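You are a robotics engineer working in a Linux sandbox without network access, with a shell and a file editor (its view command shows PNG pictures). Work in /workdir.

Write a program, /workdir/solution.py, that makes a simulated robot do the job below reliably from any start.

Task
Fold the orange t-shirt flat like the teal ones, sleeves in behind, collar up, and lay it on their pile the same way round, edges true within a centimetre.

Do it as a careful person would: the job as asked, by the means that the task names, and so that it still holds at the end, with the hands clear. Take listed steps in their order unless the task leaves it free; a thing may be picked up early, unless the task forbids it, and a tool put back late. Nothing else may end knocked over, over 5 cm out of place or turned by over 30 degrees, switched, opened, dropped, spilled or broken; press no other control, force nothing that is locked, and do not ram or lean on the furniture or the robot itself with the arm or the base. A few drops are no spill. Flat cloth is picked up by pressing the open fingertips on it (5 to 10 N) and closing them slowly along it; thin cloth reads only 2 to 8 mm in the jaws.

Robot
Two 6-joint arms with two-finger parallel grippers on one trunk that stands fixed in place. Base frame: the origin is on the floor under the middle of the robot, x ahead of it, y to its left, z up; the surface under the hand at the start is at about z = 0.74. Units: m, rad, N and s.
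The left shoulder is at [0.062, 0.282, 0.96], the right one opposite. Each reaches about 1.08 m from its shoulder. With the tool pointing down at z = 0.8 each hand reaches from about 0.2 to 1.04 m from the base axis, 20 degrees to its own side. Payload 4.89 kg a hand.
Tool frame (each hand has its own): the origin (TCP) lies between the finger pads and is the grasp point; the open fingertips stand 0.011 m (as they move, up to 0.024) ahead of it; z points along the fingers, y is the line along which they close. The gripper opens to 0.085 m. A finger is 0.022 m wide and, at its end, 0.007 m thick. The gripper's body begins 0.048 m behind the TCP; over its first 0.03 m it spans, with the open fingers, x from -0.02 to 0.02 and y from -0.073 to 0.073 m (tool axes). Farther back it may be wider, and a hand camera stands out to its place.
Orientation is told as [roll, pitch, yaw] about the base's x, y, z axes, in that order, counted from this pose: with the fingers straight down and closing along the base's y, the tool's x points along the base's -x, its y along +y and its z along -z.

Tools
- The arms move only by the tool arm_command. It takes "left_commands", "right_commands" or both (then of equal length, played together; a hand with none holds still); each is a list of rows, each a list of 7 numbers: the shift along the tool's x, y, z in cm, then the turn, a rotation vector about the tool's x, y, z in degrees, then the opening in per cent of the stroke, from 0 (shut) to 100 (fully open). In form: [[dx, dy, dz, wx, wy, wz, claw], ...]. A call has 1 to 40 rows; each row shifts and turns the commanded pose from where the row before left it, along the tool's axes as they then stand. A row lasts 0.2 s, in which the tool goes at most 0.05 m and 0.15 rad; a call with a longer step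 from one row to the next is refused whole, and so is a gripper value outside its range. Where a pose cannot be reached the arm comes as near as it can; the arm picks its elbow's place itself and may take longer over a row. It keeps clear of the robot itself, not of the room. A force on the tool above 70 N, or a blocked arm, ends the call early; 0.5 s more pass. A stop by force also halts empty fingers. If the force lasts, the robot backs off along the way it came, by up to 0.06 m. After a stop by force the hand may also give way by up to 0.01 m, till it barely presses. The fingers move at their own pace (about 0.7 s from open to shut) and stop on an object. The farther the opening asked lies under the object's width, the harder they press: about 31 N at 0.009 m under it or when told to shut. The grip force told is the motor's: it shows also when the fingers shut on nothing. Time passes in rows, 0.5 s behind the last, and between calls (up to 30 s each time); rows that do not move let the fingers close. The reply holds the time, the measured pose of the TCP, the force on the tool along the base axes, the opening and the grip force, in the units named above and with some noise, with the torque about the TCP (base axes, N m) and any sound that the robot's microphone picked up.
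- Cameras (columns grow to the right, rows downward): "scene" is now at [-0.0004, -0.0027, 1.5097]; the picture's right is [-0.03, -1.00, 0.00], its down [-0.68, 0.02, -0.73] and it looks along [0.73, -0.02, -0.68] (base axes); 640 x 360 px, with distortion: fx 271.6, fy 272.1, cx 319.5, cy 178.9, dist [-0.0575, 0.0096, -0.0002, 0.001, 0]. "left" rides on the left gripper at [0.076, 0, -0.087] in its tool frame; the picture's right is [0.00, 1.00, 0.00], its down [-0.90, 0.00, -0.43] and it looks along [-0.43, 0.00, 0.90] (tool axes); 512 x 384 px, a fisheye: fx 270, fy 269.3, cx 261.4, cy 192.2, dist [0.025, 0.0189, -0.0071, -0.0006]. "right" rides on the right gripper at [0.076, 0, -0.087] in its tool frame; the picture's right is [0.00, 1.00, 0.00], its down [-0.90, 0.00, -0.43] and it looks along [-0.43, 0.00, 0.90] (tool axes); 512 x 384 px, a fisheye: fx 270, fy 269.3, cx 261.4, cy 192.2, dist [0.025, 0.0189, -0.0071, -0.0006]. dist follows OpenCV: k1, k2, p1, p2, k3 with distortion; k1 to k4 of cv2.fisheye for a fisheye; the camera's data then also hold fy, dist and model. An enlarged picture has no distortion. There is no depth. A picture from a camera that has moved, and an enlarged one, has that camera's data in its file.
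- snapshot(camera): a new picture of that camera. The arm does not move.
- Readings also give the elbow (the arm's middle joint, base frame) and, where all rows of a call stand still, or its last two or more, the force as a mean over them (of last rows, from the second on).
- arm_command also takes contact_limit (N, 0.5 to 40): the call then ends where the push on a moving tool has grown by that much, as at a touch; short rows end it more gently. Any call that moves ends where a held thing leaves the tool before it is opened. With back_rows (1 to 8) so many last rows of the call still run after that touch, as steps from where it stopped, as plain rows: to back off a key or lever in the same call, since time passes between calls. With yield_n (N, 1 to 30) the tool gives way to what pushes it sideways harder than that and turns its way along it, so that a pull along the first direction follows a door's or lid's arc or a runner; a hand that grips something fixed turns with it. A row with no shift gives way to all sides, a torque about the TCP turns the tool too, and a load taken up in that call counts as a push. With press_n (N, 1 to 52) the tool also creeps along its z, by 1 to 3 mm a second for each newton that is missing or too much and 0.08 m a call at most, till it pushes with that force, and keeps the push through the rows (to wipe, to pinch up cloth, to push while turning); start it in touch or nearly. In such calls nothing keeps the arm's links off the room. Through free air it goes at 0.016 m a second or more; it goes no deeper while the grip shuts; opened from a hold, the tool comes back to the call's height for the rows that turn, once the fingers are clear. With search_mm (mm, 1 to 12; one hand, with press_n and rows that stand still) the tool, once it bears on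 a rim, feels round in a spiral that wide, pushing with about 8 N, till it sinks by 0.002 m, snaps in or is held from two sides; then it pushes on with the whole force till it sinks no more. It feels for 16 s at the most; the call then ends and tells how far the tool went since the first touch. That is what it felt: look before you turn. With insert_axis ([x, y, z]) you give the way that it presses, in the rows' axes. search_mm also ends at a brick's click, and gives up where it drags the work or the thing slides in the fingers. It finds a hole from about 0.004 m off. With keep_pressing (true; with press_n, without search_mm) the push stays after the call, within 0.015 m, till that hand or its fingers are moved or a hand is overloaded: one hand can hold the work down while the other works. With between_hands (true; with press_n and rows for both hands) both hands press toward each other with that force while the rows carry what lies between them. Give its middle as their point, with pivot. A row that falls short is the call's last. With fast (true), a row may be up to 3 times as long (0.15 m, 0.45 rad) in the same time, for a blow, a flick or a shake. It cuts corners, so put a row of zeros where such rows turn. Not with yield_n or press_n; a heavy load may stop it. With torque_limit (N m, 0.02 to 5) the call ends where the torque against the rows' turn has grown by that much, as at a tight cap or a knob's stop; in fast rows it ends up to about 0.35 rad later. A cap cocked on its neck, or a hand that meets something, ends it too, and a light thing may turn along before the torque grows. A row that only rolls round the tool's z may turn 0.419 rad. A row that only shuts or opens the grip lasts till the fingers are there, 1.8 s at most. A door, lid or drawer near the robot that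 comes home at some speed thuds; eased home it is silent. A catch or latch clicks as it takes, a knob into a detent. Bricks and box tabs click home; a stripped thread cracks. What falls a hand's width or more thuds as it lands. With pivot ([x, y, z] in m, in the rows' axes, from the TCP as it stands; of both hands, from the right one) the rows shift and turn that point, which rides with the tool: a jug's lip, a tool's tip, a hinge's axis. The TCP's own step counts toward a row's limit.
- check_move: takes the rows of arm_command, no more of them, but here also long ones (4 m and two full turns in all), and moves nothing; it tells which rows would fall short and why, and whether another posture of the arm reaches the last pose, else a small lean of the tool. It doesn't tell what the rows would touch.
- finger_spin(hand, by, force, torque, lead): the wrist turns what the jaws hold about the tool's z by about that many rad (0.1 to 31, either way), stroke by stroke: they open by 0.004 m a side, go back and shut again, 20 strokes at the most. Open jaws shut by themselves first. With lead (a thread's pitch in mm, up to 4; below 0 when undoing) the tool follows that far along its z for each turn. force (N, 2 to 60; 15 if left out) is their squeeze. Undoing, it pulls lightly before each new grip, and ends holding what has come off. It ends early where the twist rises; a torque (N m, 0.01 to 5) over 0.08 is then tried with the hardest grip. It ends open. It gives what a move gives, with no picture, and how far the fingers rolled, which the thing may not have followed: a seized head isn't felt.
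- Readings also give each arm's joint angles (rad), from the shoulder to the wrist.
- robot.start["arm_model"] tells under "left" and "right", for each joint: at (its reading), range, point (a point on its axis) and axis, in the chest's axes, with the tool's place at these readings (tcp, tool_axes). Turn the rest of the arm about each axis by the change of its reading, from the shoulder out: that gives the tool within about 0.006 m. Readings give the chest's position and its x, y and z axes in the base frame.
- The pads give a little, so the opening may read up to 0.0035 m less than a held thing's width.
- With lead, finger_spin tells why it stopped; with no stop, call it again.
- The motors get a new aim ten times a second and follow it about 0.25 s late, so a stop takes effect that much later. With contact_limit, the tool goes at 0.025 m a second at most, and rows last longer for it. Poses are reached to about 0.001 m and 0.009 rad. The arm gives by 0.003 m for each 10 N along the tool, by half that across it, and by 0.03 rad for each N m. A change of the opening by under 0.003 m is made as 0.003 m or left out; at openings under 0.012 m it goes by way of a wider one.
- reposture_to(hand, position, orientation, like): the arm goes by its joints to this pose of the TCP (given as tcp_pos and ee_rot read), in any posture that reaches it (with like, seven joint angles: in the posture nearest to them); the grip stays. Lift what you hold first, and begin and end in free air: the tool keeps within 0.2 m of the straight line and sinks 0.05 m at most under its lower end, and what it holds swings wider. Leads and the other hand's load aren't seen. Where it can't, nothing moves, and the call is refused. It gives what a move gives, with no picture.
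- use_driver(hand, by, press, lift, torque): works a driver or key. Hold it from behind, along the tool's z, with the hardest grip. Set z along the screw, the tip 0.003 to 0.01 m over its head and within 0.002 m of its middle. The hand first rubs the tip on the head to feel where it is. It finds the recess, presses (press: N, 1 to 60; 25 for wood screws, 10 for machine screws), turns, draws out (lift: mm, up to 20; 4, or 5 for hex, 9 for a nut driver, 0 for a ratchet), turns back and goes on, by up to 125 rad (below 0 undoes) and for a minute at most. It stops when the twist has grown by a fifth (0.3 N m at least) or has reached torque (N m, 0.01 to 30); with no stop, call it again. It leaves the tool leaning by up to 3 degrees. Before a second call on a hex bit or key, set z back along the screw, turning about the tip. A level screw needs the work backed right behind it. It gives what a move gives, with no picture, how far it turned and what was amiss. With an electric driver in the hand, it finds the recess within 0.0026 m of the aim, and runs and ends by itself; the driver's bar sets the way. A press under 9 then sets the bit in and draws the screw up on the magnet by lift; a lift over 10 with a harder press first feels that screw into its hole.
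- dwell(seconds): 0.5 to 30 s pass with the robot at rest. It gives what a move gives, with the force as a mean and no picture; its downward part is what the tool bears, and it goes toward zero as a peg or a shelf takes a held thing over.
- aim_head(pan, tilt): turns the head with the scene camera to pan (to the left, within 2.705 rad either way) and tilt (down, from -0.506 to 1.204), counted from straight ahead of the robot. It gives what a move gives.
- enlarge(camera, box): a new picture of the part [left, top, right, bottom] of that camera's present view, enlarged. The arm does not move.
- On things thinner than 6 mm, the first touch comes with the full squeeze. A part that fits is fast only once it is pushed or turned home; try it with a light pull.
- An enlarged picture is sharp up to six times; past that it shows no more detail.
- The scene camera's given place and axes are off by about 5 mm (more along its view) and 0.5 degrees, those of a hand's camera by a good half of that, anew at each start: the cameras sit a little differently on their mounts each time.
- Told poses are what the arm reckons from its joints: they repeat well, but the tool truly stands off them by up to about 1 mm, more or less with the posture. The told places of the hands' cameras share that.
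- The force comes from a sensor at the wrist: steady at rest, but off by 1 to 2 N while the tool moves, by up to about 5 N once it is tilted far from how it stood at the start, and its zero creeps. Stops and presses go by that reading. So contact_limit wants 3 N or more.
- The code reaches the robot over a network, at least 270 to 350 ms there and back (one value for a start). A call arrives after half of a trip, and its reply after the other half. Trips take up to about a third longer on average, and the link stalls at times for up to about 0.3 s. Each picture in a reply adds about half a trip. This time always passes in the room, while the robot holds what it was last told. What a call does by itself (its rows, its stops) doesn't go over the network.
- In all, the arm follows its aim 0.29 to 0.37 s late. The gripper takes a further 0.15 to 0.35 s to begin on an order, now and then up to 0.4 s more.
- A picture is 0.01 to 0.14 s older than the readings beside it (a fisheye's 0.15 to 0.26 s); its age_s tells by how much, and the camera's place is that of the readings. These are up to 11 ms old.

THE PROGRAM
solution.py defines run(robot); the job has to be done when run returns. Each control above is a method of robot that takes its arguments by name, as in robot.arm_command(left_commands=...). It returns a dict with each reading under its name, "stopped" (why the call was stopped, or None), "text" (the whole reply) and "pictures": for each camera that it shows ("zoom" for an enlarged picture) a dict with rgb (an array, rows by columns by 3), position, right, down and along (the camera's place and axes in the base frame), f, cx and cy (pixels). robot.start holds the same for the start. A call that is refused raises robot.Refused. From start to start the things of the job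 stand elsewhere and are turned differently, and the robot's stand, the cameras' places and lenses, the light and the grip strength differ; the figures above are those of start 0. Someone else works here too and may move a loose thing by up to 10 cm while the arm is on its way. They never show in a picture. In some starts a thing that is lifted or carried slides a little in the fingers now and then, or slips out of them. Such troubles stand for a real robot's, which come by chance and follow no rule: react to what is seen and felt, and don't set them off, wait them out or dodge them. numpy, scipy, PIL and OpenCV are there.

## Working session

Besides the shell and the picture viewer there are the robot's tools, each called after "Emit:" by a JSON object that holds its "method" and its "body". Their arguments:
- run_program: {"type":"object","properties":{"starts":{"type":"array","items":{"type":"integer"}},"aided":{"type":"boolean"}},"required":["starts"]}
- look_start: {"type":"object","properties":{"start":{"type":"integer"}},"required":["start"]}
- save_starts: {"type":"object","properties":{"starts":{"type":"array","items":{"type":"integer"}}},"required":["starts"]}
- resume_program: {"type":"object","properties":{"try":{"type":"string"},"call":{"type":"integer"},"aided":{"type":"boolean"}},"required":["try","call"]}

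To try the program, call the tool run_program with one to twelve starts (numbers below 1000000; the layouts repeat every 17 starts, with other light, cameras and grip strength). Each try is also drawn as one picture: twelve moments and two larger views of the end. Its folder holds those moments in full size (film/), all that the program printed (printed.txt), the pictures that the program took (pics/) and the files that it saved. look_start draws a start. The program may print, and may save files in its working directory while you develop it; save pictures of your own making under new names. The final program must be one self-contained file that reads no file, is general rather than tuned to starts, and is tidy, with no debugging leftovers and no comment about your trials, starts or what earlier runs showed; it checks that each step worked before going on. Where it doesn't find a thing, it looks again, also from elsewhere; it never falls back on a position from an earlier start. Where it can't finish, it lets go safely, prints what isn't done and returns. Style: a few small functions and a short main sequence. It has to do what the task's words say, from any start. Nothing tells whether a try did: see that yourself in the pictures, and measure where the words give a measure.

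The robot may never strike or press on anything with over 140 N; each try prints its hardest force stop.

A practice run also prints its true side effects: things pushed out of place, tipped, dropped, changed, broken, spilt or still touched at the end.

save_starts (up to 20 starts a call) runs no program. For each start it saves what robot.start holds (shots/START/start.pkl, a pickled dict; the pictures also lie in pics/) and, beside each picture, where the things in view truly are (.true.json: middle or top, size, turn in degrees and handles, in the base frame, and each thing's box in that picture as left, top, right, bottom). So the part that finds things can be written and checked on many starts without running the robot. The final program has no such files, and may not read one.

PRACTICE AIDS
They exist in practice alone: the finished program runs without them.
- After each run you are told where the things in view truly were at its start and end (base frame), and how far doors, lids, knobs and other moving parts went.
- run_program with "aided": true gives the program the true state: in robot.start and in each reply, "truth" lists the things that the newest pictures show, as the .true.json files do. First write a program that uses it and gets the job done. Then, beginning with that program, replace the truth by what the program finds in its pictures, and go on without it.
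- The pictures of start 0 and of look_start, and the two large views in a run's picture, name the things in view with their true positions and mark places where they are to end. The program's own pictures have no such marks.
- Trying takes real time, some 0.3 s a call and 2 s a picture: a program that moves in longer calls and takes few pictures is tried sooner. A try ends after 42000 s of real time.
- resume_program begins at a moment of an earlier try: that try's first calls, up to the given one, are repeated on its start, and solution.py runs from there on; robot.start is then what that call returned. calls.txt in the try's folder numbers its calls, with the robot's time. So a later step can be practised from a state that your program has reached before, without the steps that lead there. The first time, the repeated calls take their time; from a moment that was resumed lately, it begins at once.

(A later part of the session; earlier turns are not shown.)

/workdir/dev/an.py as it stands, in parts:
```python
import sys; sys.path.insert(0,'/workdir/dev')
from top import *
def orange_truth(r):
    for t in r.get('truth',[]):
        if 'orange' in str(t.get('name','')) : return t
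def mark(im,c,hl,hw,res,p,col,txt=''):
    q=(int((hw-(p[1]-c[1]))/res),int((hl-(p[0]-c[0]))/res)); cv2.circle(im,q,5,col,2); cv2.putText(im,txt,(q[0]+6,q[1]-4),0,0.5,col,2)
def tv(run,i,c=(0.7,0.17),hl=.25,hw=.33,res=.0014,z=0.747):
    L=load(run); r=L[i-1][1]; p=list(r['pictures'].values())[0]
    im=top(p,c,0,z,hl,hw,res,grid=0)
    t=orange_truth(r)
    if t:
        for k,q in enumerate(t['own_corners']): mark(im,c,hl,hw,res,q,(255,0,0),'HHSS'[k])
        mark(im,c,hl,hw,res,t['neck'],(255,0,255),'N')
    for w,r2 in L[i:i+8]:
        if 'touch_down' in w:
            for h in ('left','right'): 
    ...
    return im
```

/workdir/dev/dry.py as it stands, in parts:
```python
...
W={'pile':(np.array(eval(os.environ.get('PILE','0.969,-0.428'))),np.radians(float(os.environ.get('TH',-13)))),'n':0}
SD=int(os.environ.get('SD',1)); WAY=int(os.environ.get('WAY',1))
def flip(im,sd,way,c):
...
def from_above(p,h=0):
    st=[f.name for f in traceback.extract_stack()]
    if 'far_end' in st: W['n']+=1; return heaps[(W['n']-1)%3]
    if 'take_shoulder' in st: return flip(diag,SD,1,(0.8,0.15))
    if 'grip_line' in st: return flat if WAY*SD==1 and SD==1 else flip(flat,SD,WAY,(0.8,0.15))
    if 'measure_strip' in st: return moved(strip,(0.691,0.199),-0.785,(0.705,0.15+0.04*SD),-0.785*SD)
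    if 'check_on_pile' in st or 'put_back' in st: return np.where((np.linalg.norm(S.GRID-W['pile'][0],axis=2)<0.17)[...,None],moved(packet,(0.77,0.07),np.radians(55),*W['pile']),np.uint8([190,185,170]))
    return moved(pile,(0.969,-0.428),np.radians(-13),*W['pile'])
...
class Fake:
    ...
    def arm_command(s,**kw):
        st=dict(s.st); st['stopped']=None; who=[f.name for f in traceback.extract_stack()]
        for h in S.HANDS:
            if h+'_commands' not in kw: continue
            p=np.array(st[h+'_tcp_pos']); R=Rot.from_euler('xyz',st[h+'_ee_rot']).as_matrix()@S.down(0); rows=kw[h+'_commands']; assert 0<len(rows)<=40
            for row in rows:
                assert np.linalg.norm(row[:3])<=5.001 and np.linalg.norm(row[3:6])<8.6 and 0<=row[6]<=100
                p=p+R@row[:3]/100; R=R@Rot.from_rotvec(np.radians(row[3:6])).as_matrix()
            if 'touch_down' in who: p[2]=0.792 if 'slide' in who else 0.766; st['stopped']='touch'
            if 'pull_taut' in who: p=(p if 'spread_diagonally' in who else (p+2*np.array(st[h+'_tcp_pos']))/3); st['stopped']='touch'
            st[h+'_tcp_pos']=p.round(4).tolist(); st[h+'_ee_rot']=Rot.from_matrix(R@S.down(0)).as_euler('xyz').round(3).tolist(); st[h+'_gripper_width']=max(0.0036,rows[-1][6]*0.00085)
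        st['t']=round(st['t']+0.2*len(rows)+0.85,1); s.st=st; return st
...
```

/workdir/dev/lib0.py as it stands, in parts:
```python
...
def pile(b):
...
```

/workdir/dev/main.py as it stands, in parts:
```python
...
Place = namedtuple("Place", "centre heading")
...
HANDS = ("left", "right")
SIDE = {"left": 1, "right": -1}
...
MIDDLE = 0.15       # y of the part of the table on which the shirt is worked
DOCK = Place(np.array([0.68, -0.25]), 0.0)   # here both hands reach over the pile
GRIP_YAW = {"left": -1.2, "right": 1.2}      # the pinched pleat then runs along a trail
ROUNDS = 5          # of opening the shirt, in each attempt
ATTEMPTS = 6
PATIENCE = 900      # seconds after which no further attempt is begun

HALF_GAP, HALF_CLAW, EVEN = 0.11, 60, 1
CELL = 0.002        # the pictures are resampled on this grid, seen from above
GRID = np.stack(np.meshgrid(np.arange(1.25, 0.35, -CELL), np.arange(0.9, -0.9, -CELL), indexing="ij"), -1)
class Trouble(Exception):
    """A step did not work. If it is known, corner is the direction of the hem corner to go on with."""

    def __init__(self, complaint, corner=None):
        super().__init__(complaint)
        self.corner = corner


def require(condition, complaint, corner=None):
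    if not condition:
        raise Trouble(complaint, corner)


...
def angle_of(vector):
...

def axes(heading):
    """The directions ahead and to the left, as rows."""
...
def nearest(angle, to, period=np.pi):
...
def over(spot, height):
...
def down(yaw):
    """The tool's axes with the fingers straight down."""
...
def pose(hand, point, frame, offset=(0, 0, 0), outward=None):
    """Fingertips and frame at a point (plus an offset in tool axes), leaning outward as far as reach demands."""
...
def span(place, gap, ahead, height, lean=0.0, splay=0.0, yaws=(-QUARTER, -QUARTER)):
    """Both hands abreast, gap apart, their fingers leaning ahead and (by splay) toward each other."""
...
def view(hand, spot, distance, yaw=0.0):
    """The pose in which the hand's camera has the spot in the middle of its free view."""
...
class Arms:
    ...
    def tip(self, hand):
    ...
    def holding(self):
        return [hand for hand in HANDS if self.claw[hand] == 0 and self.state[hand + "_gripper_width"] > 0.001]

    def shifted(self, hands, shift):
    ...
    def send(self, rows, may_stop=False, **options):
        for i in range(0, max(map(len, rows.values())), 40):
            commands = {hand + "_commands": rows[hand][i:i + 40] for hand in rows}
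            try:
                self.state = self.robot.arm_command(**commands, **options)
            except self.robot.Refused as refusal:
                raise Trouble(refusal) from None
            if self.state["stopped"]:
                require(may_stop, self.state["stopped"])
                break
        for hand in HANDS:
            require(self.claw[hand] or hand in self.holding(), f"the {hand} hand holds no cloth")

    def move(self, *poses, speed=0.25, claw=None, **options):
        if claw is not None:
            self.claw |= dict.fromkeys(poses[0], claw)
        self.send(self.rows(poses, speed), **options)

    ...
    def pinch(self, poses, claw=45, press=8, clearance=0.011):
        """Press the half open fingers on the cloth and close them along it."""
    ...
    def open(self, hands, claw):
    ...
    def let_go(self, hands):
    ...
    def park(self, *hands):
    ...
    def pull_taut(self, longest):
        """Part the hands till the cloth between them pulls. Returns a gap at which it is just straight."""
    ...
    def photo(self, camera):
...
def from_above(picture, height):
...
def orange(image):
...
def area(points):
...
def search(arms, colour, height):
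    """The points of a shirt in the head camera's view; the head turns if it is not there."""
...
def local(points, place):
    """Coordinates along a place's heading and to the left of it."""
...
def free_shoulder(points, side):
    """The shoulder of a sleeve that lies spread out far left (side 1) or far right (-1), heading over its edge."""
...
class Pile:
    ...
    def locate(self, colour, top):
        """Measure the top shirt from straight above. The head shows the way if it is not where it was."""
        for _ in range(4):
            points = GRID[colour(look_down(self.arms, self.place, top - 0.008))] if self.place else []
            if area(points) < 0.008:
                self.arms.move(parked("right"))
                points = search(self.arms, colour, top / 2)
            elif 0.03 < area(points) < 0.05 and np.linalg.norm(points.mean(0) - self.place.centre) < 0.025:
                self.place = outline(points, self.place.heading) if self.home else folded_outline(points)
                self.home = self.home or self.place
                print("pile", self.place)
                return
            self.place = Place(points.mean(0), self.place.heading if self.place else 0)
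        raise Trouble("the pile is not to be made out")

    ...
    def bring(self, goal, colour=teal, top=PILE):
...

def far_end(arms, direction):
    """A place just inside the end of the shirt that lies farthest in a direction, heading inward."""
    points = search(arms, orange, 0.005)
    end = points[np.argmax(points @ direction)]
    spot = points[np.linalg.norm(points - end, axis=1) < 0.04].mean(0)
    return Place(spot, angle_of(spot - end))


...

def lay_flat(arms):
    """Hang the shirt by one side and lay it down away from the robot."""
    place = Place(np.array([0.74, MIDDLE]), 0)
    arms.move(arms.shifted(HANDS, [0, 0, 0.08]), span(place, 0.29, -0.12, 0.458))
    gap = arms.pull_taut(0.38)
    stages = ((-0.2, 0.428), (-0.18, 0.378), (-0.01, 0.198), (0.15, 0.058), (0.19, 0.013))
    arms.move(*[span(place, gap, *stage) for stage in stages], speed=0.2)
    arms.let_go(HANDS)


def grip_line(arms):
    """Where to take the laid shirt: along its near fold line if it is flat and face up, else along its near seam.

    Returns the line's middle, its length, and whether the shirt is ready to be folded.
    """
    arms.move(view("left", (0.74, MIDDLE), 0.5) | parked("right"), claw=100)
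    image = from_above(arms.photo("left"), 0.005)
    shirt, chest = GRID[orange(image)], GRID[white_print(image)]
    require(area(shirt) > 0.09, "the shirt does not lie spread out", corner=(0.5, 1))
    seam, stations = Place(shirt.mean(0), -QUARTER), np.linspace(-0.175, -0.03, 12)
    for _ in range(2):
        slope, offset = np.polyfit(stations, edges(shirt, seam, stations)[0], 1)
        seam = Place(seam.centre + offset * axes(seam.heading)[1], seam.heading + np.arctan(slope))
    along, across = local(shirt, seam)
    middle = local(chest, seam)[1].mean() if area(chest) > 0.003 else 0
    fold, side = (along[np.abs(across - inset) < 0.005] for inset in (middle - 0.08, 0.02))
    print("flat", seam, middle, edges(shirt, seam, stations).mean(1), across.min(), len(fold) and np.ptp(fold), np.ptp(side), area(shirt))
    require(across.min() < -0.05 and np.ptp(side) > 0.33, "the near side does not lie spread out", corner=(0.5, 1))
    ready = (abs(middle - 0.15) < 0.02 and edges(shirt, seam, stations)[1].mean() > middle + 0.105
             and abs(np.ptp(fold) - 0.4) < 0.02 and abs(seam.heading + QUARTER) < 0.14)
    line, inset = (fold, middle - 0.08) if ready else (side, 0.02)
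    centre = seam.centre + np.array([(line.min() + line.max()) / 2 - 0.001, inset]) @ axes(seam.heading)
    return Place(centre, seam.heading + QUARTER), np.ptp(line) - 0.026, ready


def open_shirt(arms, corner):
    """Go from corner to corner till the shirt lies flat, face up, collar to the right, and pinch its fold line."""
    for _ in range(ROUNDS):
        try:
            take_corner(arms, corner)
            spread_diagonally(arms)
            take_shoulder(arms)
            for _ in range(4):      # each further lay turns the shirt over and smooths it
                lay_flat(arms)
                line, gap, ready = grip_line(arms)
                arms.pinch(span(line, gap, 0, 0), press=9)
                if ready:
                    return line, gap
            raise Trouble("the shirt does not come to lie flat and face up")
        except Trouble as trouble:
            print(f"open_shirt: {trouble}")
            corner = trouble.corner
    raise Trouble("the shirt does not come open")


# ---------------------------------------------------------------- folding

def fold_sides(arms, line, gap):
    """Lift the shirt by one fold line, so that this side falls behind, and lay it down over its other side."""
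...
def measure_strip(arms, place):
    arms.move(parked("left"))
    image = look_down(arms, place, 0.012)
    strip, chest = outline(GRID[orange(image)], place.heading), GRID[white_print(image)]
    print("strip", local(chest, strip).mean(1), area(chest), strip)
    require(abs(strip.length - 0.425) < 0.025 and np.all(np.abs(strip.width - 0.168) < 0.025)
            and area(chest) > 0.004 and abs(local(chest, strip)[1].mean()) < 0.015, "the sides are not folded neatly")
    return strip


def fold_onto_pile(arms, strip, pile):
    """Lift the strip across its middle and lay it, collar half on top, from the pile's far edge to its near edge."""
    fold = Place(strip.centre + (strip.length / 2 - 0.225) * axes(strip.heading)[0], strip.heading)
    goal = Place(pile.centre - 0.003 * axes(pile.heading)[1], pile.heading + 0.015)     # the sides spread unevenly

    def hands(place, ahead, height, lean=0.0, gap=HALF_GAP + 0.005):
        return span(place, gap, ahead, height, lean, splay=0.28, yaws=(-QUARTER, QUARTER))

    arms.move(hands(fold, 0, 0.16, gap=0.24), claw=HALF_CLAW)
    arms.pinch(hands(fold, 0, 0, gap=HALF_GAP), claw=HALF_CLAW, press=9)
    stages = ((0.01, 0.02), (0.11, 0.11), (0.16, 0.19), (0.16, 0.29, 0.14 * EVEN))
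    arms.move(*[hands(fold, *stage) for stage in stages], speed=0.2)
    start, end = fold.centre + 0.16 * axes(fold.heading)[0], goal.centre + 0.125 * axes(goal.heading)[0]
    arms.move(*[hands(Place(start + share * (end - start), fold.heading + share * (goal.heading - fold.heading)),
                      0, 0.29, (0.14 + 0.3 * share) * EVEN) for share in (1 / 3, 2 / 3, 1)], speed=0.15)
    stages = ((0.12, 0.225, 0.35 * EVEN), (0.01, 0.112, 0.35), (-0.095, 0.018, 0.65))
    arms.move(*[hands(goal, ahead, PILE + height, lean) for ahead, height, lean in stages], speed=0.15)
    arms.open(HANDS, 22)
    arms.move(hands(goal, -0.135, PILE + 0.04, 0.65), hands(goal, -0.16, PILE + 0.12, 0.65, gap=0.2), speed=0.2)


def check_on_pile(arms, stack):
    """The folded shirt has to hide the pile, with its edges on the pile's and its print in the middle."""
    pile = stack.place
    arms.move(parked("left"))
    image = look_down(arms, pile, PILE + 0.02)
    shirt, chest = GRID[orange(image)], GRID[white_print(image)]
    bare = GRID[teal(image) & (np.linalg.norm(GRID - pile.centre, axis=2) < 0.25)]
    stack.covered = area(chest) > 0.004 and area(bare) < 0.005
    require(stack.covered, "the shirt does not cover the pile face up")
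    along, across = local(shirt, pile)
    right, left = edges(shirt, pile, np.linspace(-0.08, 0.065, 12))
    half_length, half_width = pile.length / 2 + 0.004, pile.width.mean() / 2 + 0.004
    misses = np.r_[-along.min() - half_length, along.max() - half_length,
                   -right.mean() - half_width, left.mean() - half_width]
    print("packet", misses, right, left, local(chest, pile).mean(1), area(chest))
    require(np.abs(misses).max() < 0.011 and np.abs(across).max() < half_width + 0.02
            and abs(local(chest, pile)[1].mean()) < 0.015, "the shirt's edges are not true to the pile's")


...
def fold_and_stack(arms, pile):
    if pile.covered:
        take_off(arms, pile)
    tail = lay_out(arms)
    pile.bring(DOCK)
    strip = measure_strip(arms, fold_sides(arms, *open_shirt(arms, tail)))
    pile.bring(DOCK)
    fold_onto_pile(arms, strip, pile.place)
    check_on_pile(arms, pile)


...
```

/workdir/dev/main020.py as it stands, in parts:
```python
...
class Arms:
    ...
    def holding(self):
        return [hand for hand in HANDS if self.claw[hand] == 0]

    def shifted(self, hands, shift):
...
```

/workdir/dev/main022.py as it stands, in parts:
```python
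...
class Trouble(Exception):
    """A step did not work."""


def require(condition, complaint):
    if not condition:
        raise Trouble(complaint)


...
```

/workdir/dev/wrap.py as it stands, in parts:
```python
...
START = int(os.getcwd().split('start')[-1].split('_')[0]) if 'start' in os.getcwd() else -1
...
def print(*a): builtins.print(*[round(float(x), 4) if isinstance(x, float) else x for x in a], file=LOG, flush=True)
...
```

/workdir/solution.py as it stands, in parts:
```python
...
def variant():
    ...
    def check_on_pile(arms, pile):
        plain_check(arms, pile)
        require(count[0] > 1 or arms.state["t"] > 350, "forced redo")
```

View /workdir/start0/pics/000_scene.png

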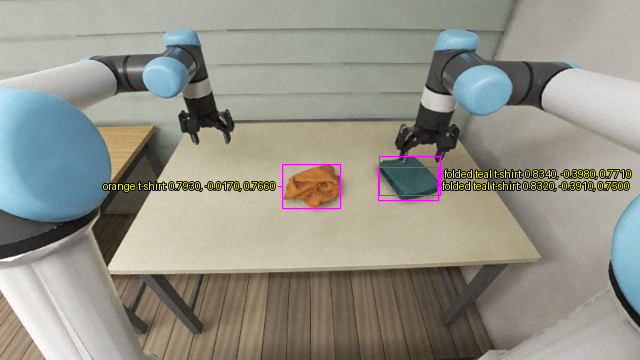

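```bash
cd /workdir; cp dev/main.py dev/main024.py; python3 - <<'E'
s=open('dev/main.py').read()
def rep(a,b,n=1):
    global s
    assert s.count(a)==n,(a,s.count(a))
    s=s.replace(a,b)
rep('''ROUNDS = 5          # of opening the shirt, in each attempt
''','''MOVES = 7           # from corner to corner, in each attempt
''')
rep('''HALF_GAP, HALF_CLAW, EVEN = 0.11, 60, 1
''','')
rep('''    """A step did not work. If it is known, corner is the direction of the hem corner to go on with."""

    def __init__(self, complaint, corner=None):
        super().__init__(complaint)
        self.corner = corner


def require(condition, complaint, corner=None):
    if not condition:
        raise Trouble(complaint, corner)
''','''    """A step did not work."""


def require(condition, complaint):
    if not condition:
        raise Trouble(complaint)
''')
rep('''            if self.state["stopped"]:
                require(may_stop, self.state["stopped"])
                break
        for hand in HANDS:
            require(self.claw[hand] or hand in self.holding(), f"the {hand} hand holds no cloth")
''','''            if self.state["stopped"]:
                break
        stop = self.state["stopped"] or ""
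        for hand in HANDS:
            slipped = f"({hand} hand): the held thing left" in stop
            if self.claw[hand] == 0 and (slipped or self.state[hand + "_gripper_width"] <= 0.001):
                self.claw[hand] = 60
                raise Trouble(f"the {hand} hand holds no cloth")
        require(may_stop or not stop, stop)
''')
rep('''        return [hand for hand in HANDS if self.claw[hand] == 0 and self.state[hand + "_gripper_width"] > 0.001]
''','''        return [hand for hand in HANDS if self.claw[hand] == 0]
''')
a=s.index('def far_end(arms'); b=s.index('def lay_flat(arms)')
s=s[:a]+'''def far_end(points, direction):
    """A place just inside the end of the shirt that lies farthest in a direction, heading inward."""
    end = points[np.argmax(points @ direction)]
    spot = points[np.linalg.norm(points - end, axis=1) < 0.04].mean(0)
    return Place(spot, angle_of(spot - end))


def take(arms, hand, place, clearance=0.011):
    yaw = np.clip(nearest(place.heading, GRIP_YAW[hand]), -2.2, 2.2)     # as far as the wrist turns
    arms.pinch(pose(hand, over(place.centre, 0), down(yaw)), press=7, clearance=clearance)


def trail(arms, hand, start, hang, end, height):
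    """Hang the shirt from one hand and lay it out to the left: its lowest corner is left as the tail."""
    way = ((start, hang), (start + 0.03, hang - 0.08), (end, height))
    arms.move(pose(hand, arms.tip(hand) + [0, 0, 0.1], down(arms.yaw(hand))),
              *[pose(hand, over((0.62, y), z), down(GRIP_YAW[hand])) for y, z in way])


def lay_down(arms):
    """Lay the shirt out in the middle of the table if a hand holds it, and park both hands."""
    for hand in arms.holding()[:1]:
        arms.park(*set(HANDS) - {hand})
        trail(arms, hand, MIDDLE - 0.15, 0.505, MIDDLE + (0.3 if hand == "left" else 0.2), 0.055)
    arms.park(*HANDS)


def lay_out(arms, side):
    """Turn a heap, or whatever a failed step has left, into a trail. It is taken on its left (side 1) or right (-1)."""
    if not arms.holding():
        arms.park(*HANDS)
        end = far_end(search(arms, orange, 0.005), (-0.2, side))
        take(arms, "left" if end.centre[1] > -0.08 else "right", end, clearance=0.08)
    lay_down(arms)


def take_diagonal(arms):
    """The left hand takes the trail's tail, and the right hand the corner that then hangs lowest."""
    arms.park(*HANDS)
    take(arms, "left", far_end(search(arms, orange, 0.005), (0, -1)))
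    trail(arms, "left", MIDDLE - 0.23, 0.635, MIDDLE + 0.35, 0.135)
    take(arms, "right", far_end(search(arms, orange, 0.005), (-0.25, -1)))


def spread(arms):
    """Lift the shirt with both hands, pull it taut and lay it out beyond them. Returns the gap between the hands."""
    place, yaws = Place(np.array([0, MIDDLE - 0.03]), 0), [GRIP_YAW[hand] for hand in HANDS]
    arms.move(span(place, min(arms.gap(), 0.39), 0.62, 0.435, yaws=yaws))
    gap = arms.pull_taut(0.5)
    arms.move(span(place, gap, 0.93, 0.372, yaws=yaws), span(place, gap, 0.53, 0.035, yaws=yaws))
    return gap


def let_go_and_look(arms, hand):
    """The points of the spread shirt as one hand sees them, while the other keeps its hold."""
    arms.let_go([hand])
    arms.claw[hand] = 100
    arms.move(view(hand, (0.69, MIDDLE), 0.38) | arms.shifted(arms.holding(), [-0.05, 0, 0.02]))
    points = GRID[orange(from_above(arms.photo(hand), 0.005))]
    require(area(points) > 0.01, "the shirt does not lie before the hands")
    return points


def take_side(arms):
    """Go hand over hand round the corners till the left hand holds a hem corner and the right the shoulder above it.

    That shoulder lies free, far left, once the shirt is spread between this corner and the opposite sleeve.
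    If it lies far right, the hands are the wrong way round.
    """
    hand = wrong_way_round = None
    for _ in range(MOVES):
        diagonal = spread(arms) > 0.39
        hand = "left" if hand == "right" and (wrong_way_round or not diagonal) else "right"
        points = let_go_and_look(arms, hand)
        shoulder = diagonal and hand == "right" and free_shoulder(points, 1)
        print("spread", diagonal, hand, shoulder, free_shoulder(points, -1))
        if shoulder:
            outward = axes(shoulder.heading)[0]     # leaning this way keeps both fingertips on the cloth
            spot = over(shoulder.centre - 0.014 * outward, 0)
            arms.pinch(pose(hand, spot, down(shoulder.heading), outward=outward), press=7)
            return
        wrong_way_round = diagonal and free_shoulder(points, -1)
        take(arms, hand, far_end(points, (1, SIDE[hand])))
        arms.move(arms.shifted(HANDS, [0, 0, 0.08]))
    raise Trouble("the shirt does not come open")


'''+s[b:]
rep('''"the shirt does not lie spread out", corner=(0.5, 1))''','''"the shirt does not lie spread out")''')
rep('''"the near side does not lie spread out", corner=(0.5, 1))''','''"the near side does not lie spread out")''')
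rep('''ready = (abs(middle - 0.15) < 0.02 and''','''ready = (abs(middle - 0.15) < 0.025 and''')
a=s.index('def open_shirt('); b=s.index('# ---------------------------------------------------------------- folding')
s=s[:a]+'''def take_fold_line(arms):
    """Lay the shirt down till it lies flat, face up, collar to the right, and pinch its near fold line."""
    for _ in range(4):      # each further lay turns the shirt over and smooths it
        lay_flat(arms)
        line, gap, ready = grip_line(arms)
        arms.pinch(span(line, gap, 0, 0), press=9)
        if ready:
            return line, gap
    raise Trouble("the shirt does not come to lie flat and face up")


'''+s[b:]
rep('pile.centre - 0.003 * axes','pile.centre - 0.001 * axes')
rep('gap=HALF_GAP + 0.005','gap=0.115')
rep('claw=HALF_CLAW','claw=60',2)
rep('gap=HALF_GAP','gap=0.11')
rep('0.14 * EVEN','0.14'); rep('(0.14 + 0.3 * share) * EVEN','0.14 + 0.3 * share'); rep('0.35 * EVEN','0.35')
rep('''    tail = lay_out(arms)
    pile.bring(DOCK)
    strip = measure_strip(arms, fold_sides(arms, *open_shirt(arms, tail)))
''','''    lay_out(arms, -1 if pile.home else 1)       # at first away from the pile, later by the end that had the collar
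    pile.bring(DOCK)
    take_diagonal(arms)
    take_side(arms)
    strip = measure_strip(arms, fold_sides(arms, *take_fold_line(arms)))
''')
open('dev/main.py','w').write(s)
E
cat dev/a6.py; python3 dev/a6.py 024 2>&1 | head -60; grep -h '^packet' runs/02[34]_*/log.txt | sed 's/\[[^]]*\] \[[^]]*\] \[\([^]]*\)\] \([0-9.]*\)$/ \1 \2/' | cut -c1-120
```

```text
import sys,glob,re; sys.path.insert(0,'/workdir/dev')
from an import *
import main as S
from scipy.spatial.transform import Rotation
ims=[];labs=[]
for R in sys.argv[1:]:
  for d in sorted(glob.glob(f'/workdir/runs/{R}_start*')):
    run=os.path.basename(d); L=load(run); V=[l.split()[2:] for l in open(d+'/log.txt') if l.startswith('variant packet')]
    for n,(i,p) in enumerate(pics(run,'check_on_pile')):
        j,q=[x for x in pics(run,'locate') if x[0]<i][-1]
        pile=S.folded_outline(S.GRID[S.teal(S.from_above(q,0.032))])
        im=S.from_above(p,0.06); sh=S.GRID[S.orange(im)]; ch=S.GRID[S.white_print(im)]
        a,c=S.local(sh,pile); r,l=S.edges(sh,pile,np.linspace(-0.095,0.075,4))
        t=orange_truth(L[i-1][1]); cc=np.array(t['own_corners']+[t['neck']]); loc=S.local(cc[:,:2],pile).T*1e3
        v=' '.join(V[n]) if V else ''
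        print(run[9:],f'{i:3d} {v:8s}',(np.array([a.min(),a.max()])*1e3).round(),'L',(l*1e3).round(),'R',(r*1e3).round(),'hem',loc[0].round(),loc[1].round(),'N',loc[4].round())
        ims.append(top(p,pile.centre,pile.heading,0.742+0.06,.15,.15,.00075,box=(.229,.189),grid=0)); labs.append(f'{run[9:]} {i} {v}')
mont(ims,6,320,labels=labs); print(len(ims))
67  79 0.125 1  [-108.  114.] L [84. 86. 95. 87.] R [-88. -94. -97. -87.] hem [57. 63.] [ 48. -77.] N [103.  10.]
67 215 0.1 1    [-103.  107.] L [82. 85. 89. 95.] R [ -82.  -91. -101. -109.] hem [89. 64.] [ 80. -46.] N [94.  7.]
68  79 0.1 0    [-118.  112.] L [83. 92. 97. 96.] R [-87. -92. -97. -98.] hem [64. 65.] [ 49. -46.] N [105.  -2.]
69  99 0.125 0  [-110.  107.] L [ 86.  89. 100.  93.] R [ -92.  -97. -100.  -95.] hem [82. 57.] [ 55. -63.] N [95. 16.]
70  79 0.1 1    [-115.  114.] L [85. 90. 96. 85.] R [ -85.  -92. -102. -107.] hem [56. 54.] [ 44. -49.] N [104.   9.]
70 157 0.125 1  [-112.  114.] L [ 90.  93. 103.  95.] R [ -90.  -99. -103.  -85.] hem [62. 31.] [ 62. -11.] N [107.  -2.]
71  78 0.125 1  [-111.  115.] L [84. 89. 93. 96.] R [-88. -91. -99. -96.] hem [54. 61.] [ 37. -58.] N [104.  24.]
73  79 0.125 0  [-112.  110.] L [89. 90. 98. 99.] R [-85. -90. -98. -93.] hem [54. 54.] [ 48. -68.] N [101.   0.]
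73 162 0.1 0    [-118.  114.] L [91. 87. 92. 91.] R [ -93. -101. -108. -112.] hem [61. 24.] [ 44. -70.] N [106.  -5.]
74  79 0.1 1    [-116.  114.] L [85. 85. 95. 94.] R [-89. -93. -99. -98.] hem [58. 35.] [ 67. -64.] N [103.  10.]
74 157 0.125 1  [-112.  116.] L [83. 81. 90. 94.] R [ -84.  -89.  -96. -100.] hem [56. 35.] [ 75. -51.] N [110.  -5.]
75 148 0.125 1  [-116.  108.] L [83. 87. 97. 92.] R [-85. -89. -93. -90.] hem [48. 42.] [ 31. -67.] N [101.  13.]
76  79 0.1 0    [-112.  114.] L [86. 86. 92. 96.] R [ -88.  -90. -100. -100.] hem [79. 25.] [ 57. -60.] N [106.   4.]
76 157 0.125 0  [-109.  114.] L [83. 83. 89. 93.] R [ -91.  -99. -109. -107.] hem [64. 31.] [  63. -101.] N [107.   7.]
77  79 0.125 0  [-114.  105.] L [82. 86. 89. 87.] R [ -90.  -99. -105. -105.] hem [51. 20.] [ 52. -75.] N [99.  4.]
77 157 0.1 0    [-120.  109.] L [86. 85. 91. 84.] R [-87. -91. -97. -96.] hem [43. 34.] [ 43. -56.] N [103.   1.]
16
packet [-0.     0.004  0.    -0.001]  -0.036 -0.003 0.005
packet [ 0.002  0.004  0.002 -0.002]  -0.035 -0.003 0.0051
packet [ 0.002 -0.002 -0.002 -0.002]  -0.038  0.01  0.0047
packet [ 0.001  0.002  0.01  -0.007]  -0.027  0.004 0.0052
packet [ 0.     0.004 -0.003 -0.003]  -0.035 -0.006 0.0053
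packet [ 0.005  0.     0.003 -0.006]  -0.037 -0.003 0.0051
packet [ 0.008  0.002  0.008 -0.014]  -0.036 -0.002 0.0049
packet [-0.002  0.004  0.004  0.001]  -0.032 -0.002 0.0049
packet [-0.006 -0.002  0.007 -0.002]  -0.042 -0.006 0.005
packet [0.006 0.    0.002 0.002]  -0.04  -0.005 0.0053
packet [-0.001 -0.004  0.006  0.003]  -0.046  0.002 0.0048
packet [0.004 0.004 0.006 0.002]  -0.036  0.002 0.005
packet [0.002 0.004 0.01  0.006]  -0.053 -0.003 0.0049
packet [-0.     0.004  0.003 -0.   ]  -0.031  0.011 0.005
packet [-0.001 -0.002  0.     0.003]  -0.034  0.    0.0055
packet [ 0.006  0.002  0.013 -0.002]  -0.038 -0.    0.0053
packet [ 0.006  0.004  0.005 -0.002]  -0.035 -0.004 0.0051
packet [ 0.002  0.006  0.003 -0.005]  -0.038 -0.007 0.005
packet [0.008 0.    0.002 0.003]  -0.038 -0.001 0.0051
packet [ 0.002  0.005  0.004 -0.002]  -0.036  0.003 0.0053
packet [-0.002  0.003  0.013 -0.004]  -0.029  0.01  0.0052
packet [ 0.002 -0.007  0.01  -0.005]  -0.036 -0.007 0.0051
packet [ 0.008 -0.003  0.002 -0.004]  -0.04  -0.007 0.0051
```

```bash
cd /workdir; python3 - <<'E'
s=open('dev/main.py').read()
def rep(a,b,n=1):
    global s
    assert s.count(a)==n,(a,s.count(a))
    s=s.replace(a,b)
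rep('''        for hand in HANDS:
            slipped = f"({hand} hand): the held thing left" in stop
            if self.claw[hand] == 0 and (slipped or self.state[hand + "_gripper_width"] <= 0.001):
                self.claw[hand] = 60
                raise Trouble(f"the {hand} hand holds no cloth")
        require(may_stop or not stop, stop)
''','''        empty = [hand for hand in self.holding()
                 if self.state[hand + "_gripper_width"] <= 0.001 or f"({hand} hand): the held thing left" in stop]
        self.claw |= dict.fromkeys(empty, 60)
        require(not empty, f"no cloth in the {' and '.join(empty)} hand")
        require(may_stop or not stop, stop)
''')
rep('''        take(arms, hand, far_end(points, (1, SIDE[hand])))
        arms.move(arms.shifted(HANDS, [0, 0, 0.08]))
''','''        take(arms, hand, far_end(points, (1, SIDE[hand])))
''')
rep('''    require(np.abs(misses).max() < 0.011 and np.abs(across).max() < half_width + 0.02
            and abs(local(chest, pile)[1].mean()) < 0.015, "the shirt's edges are not true to the pile's")
''','''    require(np.abs(misses).max() < 0.011 and np.abs(across).max() < half_width + 0.02,
            "the shirt's edges are not true to the pile's")
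    require(np.abs(local(chest, pile).mean(1) - (-0.036, 0)).max() < 0.015, "the shirt's front is skew or creased")
''')
open('dev/main.py','w').write(s)
d=open('dev/dry.py').read()
d=d.replace("if 'far_end' in st:","if 'lay_out' in st or 'take_diagonal' in st:")
d=d.replace("if 'take_shoulder' in st: return flip(diag,SD,1,(0.8,0.15))","if 'let_go_and_look' in st: W['m']=W.get('m',0)+1; return flip(diag,1 if W['m']>int(os.environ.get('BAD',0)) else -1,1,(0.8,0.15))")
d=d.replace("'spread_diagonally' in who","'spread' in who")
open('dev/dry.py','w').write(d)
E
cat > dev/var.py <<'E'
def variant():
    pass
E
cat dev/main.py dev/wrap.py dev/var.py > solution.py; BAD=2 SD=1 WAY=1 python3 dev/dry.py; grep -v '^\[' /tmp/log.txt | cut -c1-200; grep -n 'take_side\|spread\|let_go_and' /tmp/log.txt | grep '\[' | cut -c1-230 | head -40
```

```text
/tmp
pile Outline(centre=array([ 0.962, -0.423]), heading=np.float64(-0.20988178934111137), length=np.float64(0.2165563603165582), width=array([0.167, 0.168, 0.169, 0.169, 0.169, 0.169, 0.171, 0.173, 0.172
pile Outline(centre=array([ 0.671, -0.247]), heading=np.float64(0.014750236811295043), length=np.float64(0.21583259628840867), width=array([0.166, 0.166, 0.168, 0.168, 0.166, 0.17 , 0.17 , 0.17 , 0.17
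spread True right None Place(centre=array([0.778, 0.126]), heading=np.float64(0.19395914725989316))
spread True left False Place(centre=array([0.778, 0.126]), heading=np.float64(0.19395914725989316))
spread True right Place(centre=array([0.778, 0.176]), heading=np.float64(-0.19739555984988089)) None
flat Place(centre=array([0.644, 0.149]), heading=np.float64(-1.639450787156217)) 0.1582 [-0.     0.304] -0.0806 0.405 0.379 0.1291
strip [0.071 0.008] 0.005 Outline(centre=array([0.705, 0.19 ]), heading=np.float64(-0.7941075215077325), length=np.float64(0.42408302714062773), width=array([0.151, 0.171, 0.168, 0.165, 0.165, 0.164, 
pile Outline(centre=array([ 0.671, -0.247]), heading=np.float64(0.014714885827647099), length=np.float64(0.21583362131085668), width=array([0.166, 0.166, 0.168, 0.168, 0.166, 0.17 , 0.17 , 0.17 , 0.17
packet [-0.012 -0.002  0.01   0.004] [-0.086 -0.086 -0.091 -0.093 -0.095 -0.097 -0.099 -0.104 -0.106 -0.106 -0.11  -0.114] [0.09  0.09  0.089 0.089 0.089 0.091 0.093 0.094 0.096 0.096 0.098 0.1  ] [-0
fold_and_stack: the shirt's edges are not true to the pile's
pile Outline(centre=array([ 0.671, -0.247]), heading=np.float64(0.014714885827903661), length=np.float64(0.2158336213125664), width=array([0.166, 0.166, 0.168, 0.168, 0.166, 0.17 , 0.17 , 0.17 , 0.17 
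spread True right Place(centre=array([0.778, 0.176]), heading=np.float64(-0.19739555984988089)) None
flat Place(centre=array([0.644, 0.149]), heading=np.float64(-1.639450787156217)) 0.1582 [-0.     0.304] -0.0806 0.405 0.379 0.1291
strip [0.071 0.008] 0.005 Outline(centre=array([0.705, 0.19 ]), heading=np.float64(-0.7941075215077325), length=np.float64(0.42408302714062773), width=array([0.151, 0.171, 0.168, 0.165, 0.165, 0.164, 
pile Outline(centre=array([ 0.671, -0.247]), heading=np.float64(0.014714885827903656), length=np.float64(0.2158336213125664), width=array([0.166, 0.166, 0.168, 0.168, 0.166, 0.17 , 0.17 , 0.17 , 0.17 
packet [-0.012 -0.002  0.01   0.004] [-0.086 -0.086 -0.091 -0.093 -0.095 -0.097 -0.099 -0.104 -0.106 -0.106 -0.11  -0.114] [0.09  0.09  0.089 0.089 0.089 0.091 0.093 0.094 0.096 0.096 0.098 0.1  ] [-0
fold_and_stack: the shirt's edges are not true to the pile's
pile Outline(centre=array([ 0.671, -0.247]), heading=np.float64(0.014714885827903685), length=np.float64(0.2158336213125664), width=array([0.166, 0.166, 0.168, 0.168, 0.166, 0.17 , 0.17 , 0.17 , 0.17 
spread True right Place(centre=array([0.778, 0.176]), heading=np.float64(-0.19739555984988089)) None
flat Place(centre=array([0.644, 0.149]), heading=np.float64(-1.639450787156217)) 0.1582 [-0.     0.304] -0.0806 0.405 0.379 0.1291
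strip [0.071 0.008] 0.005 Outline(centre=array([0.705, 0.19 ]), heading=np.float64(-0.7941075215077325), length=np.float64(0.42408302714062773), width=array([0.151, 0.171, 0.168, 0.165, 0.165, 0.164, 
pile Outline(centre=array([ 0.671, -0.247]), heading=np.float64(0.014714885827903663), length=np.float64(0.2158336213125664), width=array([0.166, 0.166, 0.168, 0.168, 0.166, 0.17 , 0.17 , 0.17 , 0.17 
packet [-0.012 -0.002  0.01   0.004] [-0.086 -0.086 -0.091 -0.093 -0.095 -0.097 -0.099 -0.104 -0.106 -0.106 -0.11  -0.114] [0.09  0.09  0.089 0.089 0.089 0.091 0.093 0.094 0.096 0.096 0.098 0.1  ] [-0
fold_and_stack: the shirt's edges are not true to the pile's
pile Outline(centre=array([ 0.671, -0.247]), heading=np.float64(0.014714885827903658), length=np.float64(0.2158336213125664), width=array([0.166, 0.166, 0.168, 0.168, 0.166, 0.17 , 0.17 , 0.17 , 0.17 
spread True right Place(centre=array([0.778, 0.176]), heading=np.float64(-0.19739555984988089)) None
flat Place(centre=array([0.644, 0.149]), heading=np.float64(-1.639450787156217)) 0.1582 [-0.     0.304] -0.0806 0.405 0.379 0.1291
strip [0.071 0.008] 0.005 Outline(centre=array([0.705, 0.19 ]), heading=np.float64(-0.7941075215077325), length=np.float64(0.42408302714062773), width=array([0.151, 0.171, 0.168, 0.165, 0.165, 0.164, 
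pile Outline(centre=array([ 0.671, -0.247]), heading=np.float64(0.01471488582790367), length=np.float64(0.2158336213125664), width=array([0.166, 0.166, 0.168, 0.168, 0.166, 0.17 , 0.17 , 0.17 , 0.17 ,
packet [-0.012 -0.002  0.01   0.004] [-0.086 -0.086 -0.091 -0.093 -0.095 -0.097 -0.099 -0.104 -0.106 -0.106 -0.11  -0.114] [0.09  0.09  0.089 0.089 0.089 0.091 0.093 0.094 0.096 0.096 0.098 0.1  ] [-0
fold_and_stack: the shirt's edges are not true to the pile's
pile Outline(centre=array([ 0.671, -0.247]), heading=np.float64(0.014714885827903694), length=np.float64(0.2158336213125664), width=array([0.166, 0.166, 0.168, 0.168, 0.166, 0.17 , 0.17 , 0.17 , 0.17 
spread True right Place(centre=array([0.778, 0.176]), heading=np.float64(-0.19739555984988089)) None
flat Place(centre=array([0.644, 0.149]), heading=np.float64(-1.639450787156217)) 0.1582 [-0.     0.304] -0.0806 0.405 0.379 0.1291
strip [0.071 0.008] 0.005 Outline(centre=array([0.705, 0.19 ]), heading=np.float64(-0.7941075215077325), length=np.float64(0.42408302714062773), width=array([0.151, 0.171, 0.168, 0.165, 0.165, 0.164, 
pile Outline(centre=array([ 0.671, -0.247]), heading=np.float64(0.014714885827903671), length=np.float64(0.2158336213125664), width=array([0.166, 0.166, 0.168, 0.168, 0.166, 0.17 , 0.17 , 0.17 , 0.17 
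packet [-0.012 -0.002  0.01   0.004] [-0.086 -0.086 -0.091 -0.093 -0.095 -0.097 -0.099 -0.104 -0.106 -0.106 -0.11  -0.114] [0.09  0.09  0.089 0.089 0.089 0.091 0.093 0.094 0.096 0.096 0.098 0.1  ] [-0
fold_and_stack: the shirt's edges are not true to the pile's
pile Outline(centre=array([ 0.671, -0.247]), heading=np.float64(0.014714885827903685), length=np.float64(0.2158336213125664), width=array([0.166, 0.166, 0.168, 0.168, 0.166, 0.17 , 0.17 , 0.17 , 0.17 
spread True right Place(centre=array([0.778, 0.176]), heading=np.float64(-0.19739555984988089)) None
flat Place(centre=array([0.644, 0.149]), heading=np.float64(-1.639450787156217)) 0.1582 [-0.     0.304] -0.0806 0.405 0.379 0.1291
strip [0.071 0.008] 0.005 Outline(centre=array([0.705, 0.19 ]), heading=np.float64(-0.7941075215077325), length=np.float64(0.42408302714062773), width=array([0.151, 0.171, 0.168, 0.165, 0.165, 0.164, 
pile Outline(centre=array([ 0.671, -0.247]), heading=np.float64(0.014714885827903663), length=np.float64(0.2158336213125664), width=array([0.166, 0.166, 0.168, 0.168, 0.166, 0.17 , 0.17 , 0.17 , 0.17 
packet [-0.012 -0.002  0.01   0.004] [-0.086 -0.086 -0.091 -0.093 -0.095 -0.097 -0.099 -0.104 -0.106 -0.106 -0.11  -0.114] [0.09  0.09  0.089 0.089 0.089 0.091 0.093 0.094 0.096 0.096 0.098 0.1  ] [-0
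fold_and_stack: the shirt's edges are not true to the pile's
Not done: the orange shirt does not lie neatly folded on the pile.
pile Outline(centre=array([ 0.675, -0.25 ]), heading=np.float64(-0.03808638892848949), length=np.float64(0.20886164733094958), width=array([0.176, 0.176, 0.18 , 0.18 , 0.182, 0.186, 0.19 , 0.192, 0.19
pile Outline(centre=array([ 0.958, -0.422]), heading=np.float64(-0.2438417687887908), length=np.float64(0.2091886459316541), width=array([0.176, 0.178, 0.18 , 0.182, 0.185, 0.188, 0.189, 0.193, 0.197,
39:[37] arm_ take_side/spread w1 t=80.8 l:[0.62, 0.3099, 1.2][0.0, 0.0, -1.2] F[0.4, 0.0, 0.0] 3.6 r:[0.62, -0.0699, 1.2][0.0, 0.0, 1.2] F[0.3, 1.2, -0.4] 3.6 
40:[38] arm_ spread/pull_taut w1 t=83.8 l:[0.62, 0.37, 1.2][0.0, 0.0, -1.2] F[0.4, 0.0, 0.0] 3.6 r:[0.62, -0.13, 1.2][0.0, 0.0, 1.2] F[0.3, 1.2, -0.4] 3.6 touch
41:[39] arm_ take_side/spread w1 t=88.2 l:[0.53, 0.365, 0.8][0.0, 0.0, -1.2] F[0.4, 0.0, 0.0] 3.6 r:[0.53, -0.125, 0.8][-0.0, 0.0, 1.2] F[0.3, 1.2, -0.4] 3.6 
43:[41] arm_ let_go_and_look/let_go w1 t=90.5 r:[0.53, -0.125, 0.88][0.0, 0.0, 1.2] F[0.3, 1.2, -0.4] 51.0 
44:[42] arm_ take_side/let_go_and_look w1 t=93.1 l:[0.48, 0.365, 0.82][0.0, 0.0, -1.2] F[0.4, 0.0, 0.0] 3.6 r:[0.7056, 0.1193, 1.0484][0.107, 0.001, 0.006] F[0.3, 1.2, -0.4] 85.0 
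45:[43] snap take_side/let_go_and_look w1 t=None 
46:spread True right None Place(centre=array([0.778, 0.126]), heading=np.float64(0.19395914725989316))
50:[47] arm_ take_side/spread w1 t=104.1 l:[0.62, 0.315, 1.2][0.0, 0.0, -1.2] F[0.4, 0.0, 0.0] 3.6 r:[0.62, -0.075, 1.2][0.0, 0.0, 1.2] F[0.3, 1.2, -0.4] 3.6 
51:[48] arm_ spread/pull_taut w1 t=106.9 l:[0.62, 0.37, 1.2][0.0, 0.0, -1.2] F[0.4, 0.0, 0.0] 3.6 r:[0.62, -0.13, 1.2][0.0, 0.0, 1.2] F[0.3, 1.2, -0.4] 3.6 touch
52:[49] arm_ take_side/spread w1 t=111.3 l:[0.53, 0.365, 0.8][0.0, 0.0, -1.2] F[0.4, 0.0, 0.0] 3.6 r:[0.53, -0.125, 0.8][-0.0, 0.0, 1.2] F[0.3, 1.2, -0.4] 3.6 
54:[51] arm_ let_go_and_look/let_go w1 t=113.5 l:[0.53, 0.365, 0.88][0.0, 0.0, -1.2] F[0.4, 0.0, 0.0] 51.0 
55:[52] arm_ take_side/let_go_and_look w1 t=116.1 l:[0.7396, 0.15, 1.0462][0.0, 0.12, -0.0] F[0.4, 0.0, 0.0] 85.0 r:[0.48, -0.125, 0.82][0.0, 0.0, 1.2] F[0.3, 1.2, -0.4] 3.6 
56:[53] snap take_side/let_go_and_look w1 t=None 
57:spread True left False Place(centre=array([0.778, 0.126]), heading=np.float64(0.19395914725989316))
61:[57] arm_ take_side/spread w1 t=126.9 l:[0.62, 0.315, 1.2][0.0, 0.0, -1.2] F[0.4, 0.0, 0.0] 3.6 r:[0.62, -0.075, 1.2][0.0, 0.0, 1.2] F[0.3, 1.2, -0.4] 3.6 
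62:[58] arm_ spread/pull_taut w1 t=129.8 l:[0.62, 0.37, 1.2][0.0, 0.0, -1.2] F[0.4, 0.0, 0.0] 3.6 r:[0.62, -0.13, 1.2][0.0, 0.0, 1.2] F[0.3, 1.2, -0.4] 3.6 touch
63:[59] arm_ take_side/spread w1 t=134.2 l:[0.53, 0.365, 0.8][0.0, 0.0, -1.2] F[0.4, 0.0, 0.0] 3.6 r:[0.53, -0.125, 0.8][-0.0, 0.0, 1.2] F[0.3, 1.2, -0.4] 3.6 
65:[61] arm_ let_go_and_look/let_go w1 t=136.4 r:[0.53, -0.125, 0.88][0.0, 0.0, 1.2] F[0.3, 1.2, -0.4] 51.0 
66:[62] arm_ take_side/let_go_and_look w1 t=139.1 l:[0.48, 0.365, 0.82][0.0, 0.0, -1.2] F[0.4, 0.0, 0.0] 3.6 r:[0.7056, 0.1193, 1.0484][0.107, 0.001, 0.006] F[0.3, 1.2, -0.4] 85.0 
67:[63] snap take_side/let_go_and_look w1 t=None 
68:spread True right Place(centre=array([0.778, 0.176]), heading=np.float64(-0.19739555984988089)) None
69:[64] arm_ take_side/pinch w1 t=141.3 r:[0.7611, 0.1794, 0.7758][-0.0, -0.14, -0.197] F[0.3, 1.2, -0.4] 38.2 
71:[66] arm_ take_side/pinch w1 t=145.2 r:[0.7611, 0.1794, 0.766][0.0, -0.14, -0.197] F[0.3, 1.2, -0.4] 3.6 
136:[125] arm_ take_side/spread w2 t=281.7 l:[0.62, 0.315, 1.2][0.0, 0.0, -1.2] F[0.4, 0.0, 0.0] 3.6 r:[0.62, -0.075, 1.2][0.0, 0.0, 1.2] F[0.3, 1.2, -0.4] 3.6 
137:[126] arm_ spread/pull_taut w2 t=284.6 l:[0.62, 0.37, 1.2][0.0, 0.0, -1.2] F[0.4, 0.0, 0.0] 3.6 r:[0.62, -0.13, 1.2][0.0, 0.0, 1.2] F[0.3, 1.2, -0.4] 3.6 touch
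138:[127] arm_ take_side/spread w2 t=289.1 l:[0.53, 0.365, 0.8][0.0, 0.0, -1.2] F[0.4, 0.0, 0.0] 3.6 r:[0.53, -0.125, 0.8][-0.0, 0.0, 1.2] F[0.3, 1.2, -0.4] 3.6 
140:[129] arm_ let_go_and_look/let_go w2 t=291.4 r:[0.53, -0.125, 0.88][0.0, 0.0, 1.2] F[0.3, 1.2, -0.4] 51.0 
141:[130] arm_ take_side/let_go_and_look w2 t=294.1 l:[0.48, 0.365, 0.82][0.0, 0.0, -1.2] F[0.4, 0.0, 0.0] 3.6 r:[0.7056, 0.1193, 1.0484][0.107, 0.001, 0.006] F[0.3, 1.2, -0.4] 85.0 
142:[131] snap take_side/let_go_and_look w2 t=None 
143:spread True right Place(centre=array([0.778, 0.176]), heading=np.float64(-0.19739555984988089)) None
144:[132] arm_ take_side/pinch w2 t=296.4 r:[0.7611, 0.1794, 0.7758][-0.0, -0.14, -0.197] F[0.3, 1.2, -0.4] 38.2 
146:[134] arm_ take_side/pinch w2 t=300.2 r:[0.7611, 0.1794, 0.766][0.0, -0.14, -0.197] F[0.3, 1.2, -0.4] 3.6 
211:[193] arm_ take_side/spread w3 t=437.2 l:[0.62, 0.315, 1.2][0.0, 0.0, -1.2] F[0.4, 0.0, 0.0] 3.6 r:[0.62, -0.075, 1.2][0.0, 0.0, 1.2] F[0.3, 1.2, -0.4] 3.6 
212:[194] arm_ spread/pull_taut w3 t=440.1 l:[0.62, 0.37, 1.2][0.0, 0.0, -1.2] F[0.4, 0.0, 0.0] 3.6 r:[0.62, -0.13, 1.2][0.0, 0.0, 1.2] F[0.3, 1.2, -0.4] 3.6 touch
213:[195] arm_ take_side/spread w3 t=444.6 l:[0.53, 0.365, 0.8][0.0, 0.0, -1.2] F[0.4, 0.0, 0.0] 3.6 r:[0.53, -0.125, 0.8][-0.0, 0.0, 1.2] F[0.3, 1.2, -0.4] 3.6 
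215:[197] arm_ let_go_and_look/let_go w3 t=446.9 r:[0.53, -0.125, 0.88][0.0, 0.0, 1.2] F[0.3, 1.2, -0.4] 51.0 
216:[198] arm_ take_side/let_go_and_look w3 t=449.6 l:[0.48, 0.365, 0.82][0.0, 0.0, -1.2] F[0.4, 0.0, 0.0] 3.6 r:[0.7056, 0.1193, 1.0484][0.107, 0.001, 0.006] F[0.3, 1.2, -0.4] 85.0 
217:[199] snap take_side/let_go_and_look w3 t=None 
218:spread True right Place(centre=array([0.778, 0.176]), heading=np.float64(-0.19739555984988089)) None
219:[200] arm_ take_side/pinch w3 t=451.9 r:[0.7611, 0.1794, 0.7758][-0.0, -0.14, -0.197] F[0.3, 1.2, -0.4] 38.2 
```

```bash
cd /workdir; python3 - <<'E'
s=open('dev/main.py').read()
def rep(a,b,n=1):
    global s
    assert s.count(a)==n,(a,s.count(a))
    s=s.replace(a,b)
rep('''def lay_out(arms, side):
    """Turn a heap, or whatever a failed step has left, into a trail. It is taken on its left (side 1) or right (-1)."""
    if not arms.holding():
        arms.park(*HANDS)
        end = far_end(search(arms, orange, 0.005), (-0.2, side))
''','''def lay_out(arms, pile):
    """Turn a heap, or whatever a failed step has left, into a trail."""
    if not arms.holding():
        arms.park(*HANDS)
        points = search(arms, orange, 0.005)
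        end = far_end(points, (-0.2, -1))       # a laid shirt has its collar there, and will hang hem down
        if not pile.place or np.linalg.norm(end.centre - pile.place.centre) < 0.16:
            end = far_end(points, (-0.2, 1))
''')
rep('''    lay_out(arms, -1 if pile.home else 1)       # at first away from the pile, later by the end that had the collar
''','''    lay_out(arms, pile)
''')
rep('print("pile", self.place)','print("pile", self.place[:3])')
rep('''area(chest), strip)''','''area(chest), strip[:3], strip.width)''')
open('dev/main.py','w').write(s)
E
cat > dev/var.py <<'E'
def variant():
    global ATTEMPTS, PATIENCE, check_on_pile, grip_line, measure_strip, lay_flat, take_diagonal
    ATTEMPTS, PATIENCE = 4, 480
    p_check, p_grip, p_strip, p_lay, p_diag = check_on_pile, grip_line, measure_strip, lay_flat, take_diagonal
    n = dict(check=0, grip=0, strip=0, lay=0, diag=0)
    def first(k, arms, upto=1, t=380):
        n[k] += 1
        return n[k] <= upto and arms.state["t"] < t
    kind = "A" if START in (66, 72) else "ABC"[START % 3] if START > 0 else os.environ.get("KIND", "A")
    print("variant", kind)
    if kind == "A":
        def check_on_pile(arms, pile):
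            p_check(arms, pile)
            require(not first("check", arms, 1, 330), "forced redo")
    if kind == "B":
        def take_diagonal(arms):
            if not first("diag", arms):
                return p_diag(arms)
            print("forced random hold")
            arms.park(*HANDS)
            points = search(arms, orange, 0.005)
            take(arms, "left", Place(points[np.argmin(np.linalg.norm(points - points.mean(0) - (0, 0.06 * (-1) ** START), axis=1))], -1.2), clearance=0.05)
            trail(arms, "left", MIDDLE - 0.23, 0.635, MIDDLE + 0.35, 0.135)
            take(arms, "right", far_end(search(arms, orange, 0.005), (-0.25, -1)))
        if START % 2:
            def grip_line(arms):
                r = p_grip(arms)
                require(not first("grip", arms), "forced: flat")
                return r
        else:
            def measure_strip(arms, place):
                r = p_strip(arms, place)
                require(not first("strip", arms), "forced: strip")
                return r
    if kind == "C":
        def lay_flat(arms):
            if not first("lay", arms, 2, 300):
                return p_lay(arms)
            arms.move(arms.shifted(HANDS, [0, 0, 0.08]), span(Place(np.array([0.74, MIDDLE]), 0), 0.29, -0.12, 0.458))
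            arms.open([("right", "left")[n["lay"] - 1]], 60)
            raise Trouble("forced slip")
E
cat dev/main.py dev/wrap.py dev/var.py > solution.py; for k in A B C; do KIND=$k BAD=0 SD=1 WAY=1 python3 dev/dry.py; grep -v '^\[\|^pile\|^flat\|^strip\|^packet\|^spread' /tmp/log.txt | cut -c1-150; done
```

```text
/tmp
variant A
fold_and_stack: the shirt's edges are not true to the pile's
fold_and_stack: the shirt's edges are not true to the pile's
fold_and_stack: the shirt's edges are not true to the pile's
Not done: the orange shirt does not lie neatly folded on the pile.
/tmp
variant B
forced random hold
fold_and_stack: forced: flat
fold_and_stack: the shirt's edges are not true to the pile's
fold_and_stack: the shirt's edges are not true to the pile's
fold_and_stack: the shirt's edges are not true to the pile's
Not done: the orange shirt does not lie neatly folded on the pile.
/tmp
variant C
fold_and_stack: forced slip
fold_and_stack: forced slip
fold_and_stack: the shirt's edges are not true to the pile's
fold_and_stack: the shirt's edges are not true to the pile's
Not done: the orange shirt does not lie neatly folded on the pile.
```

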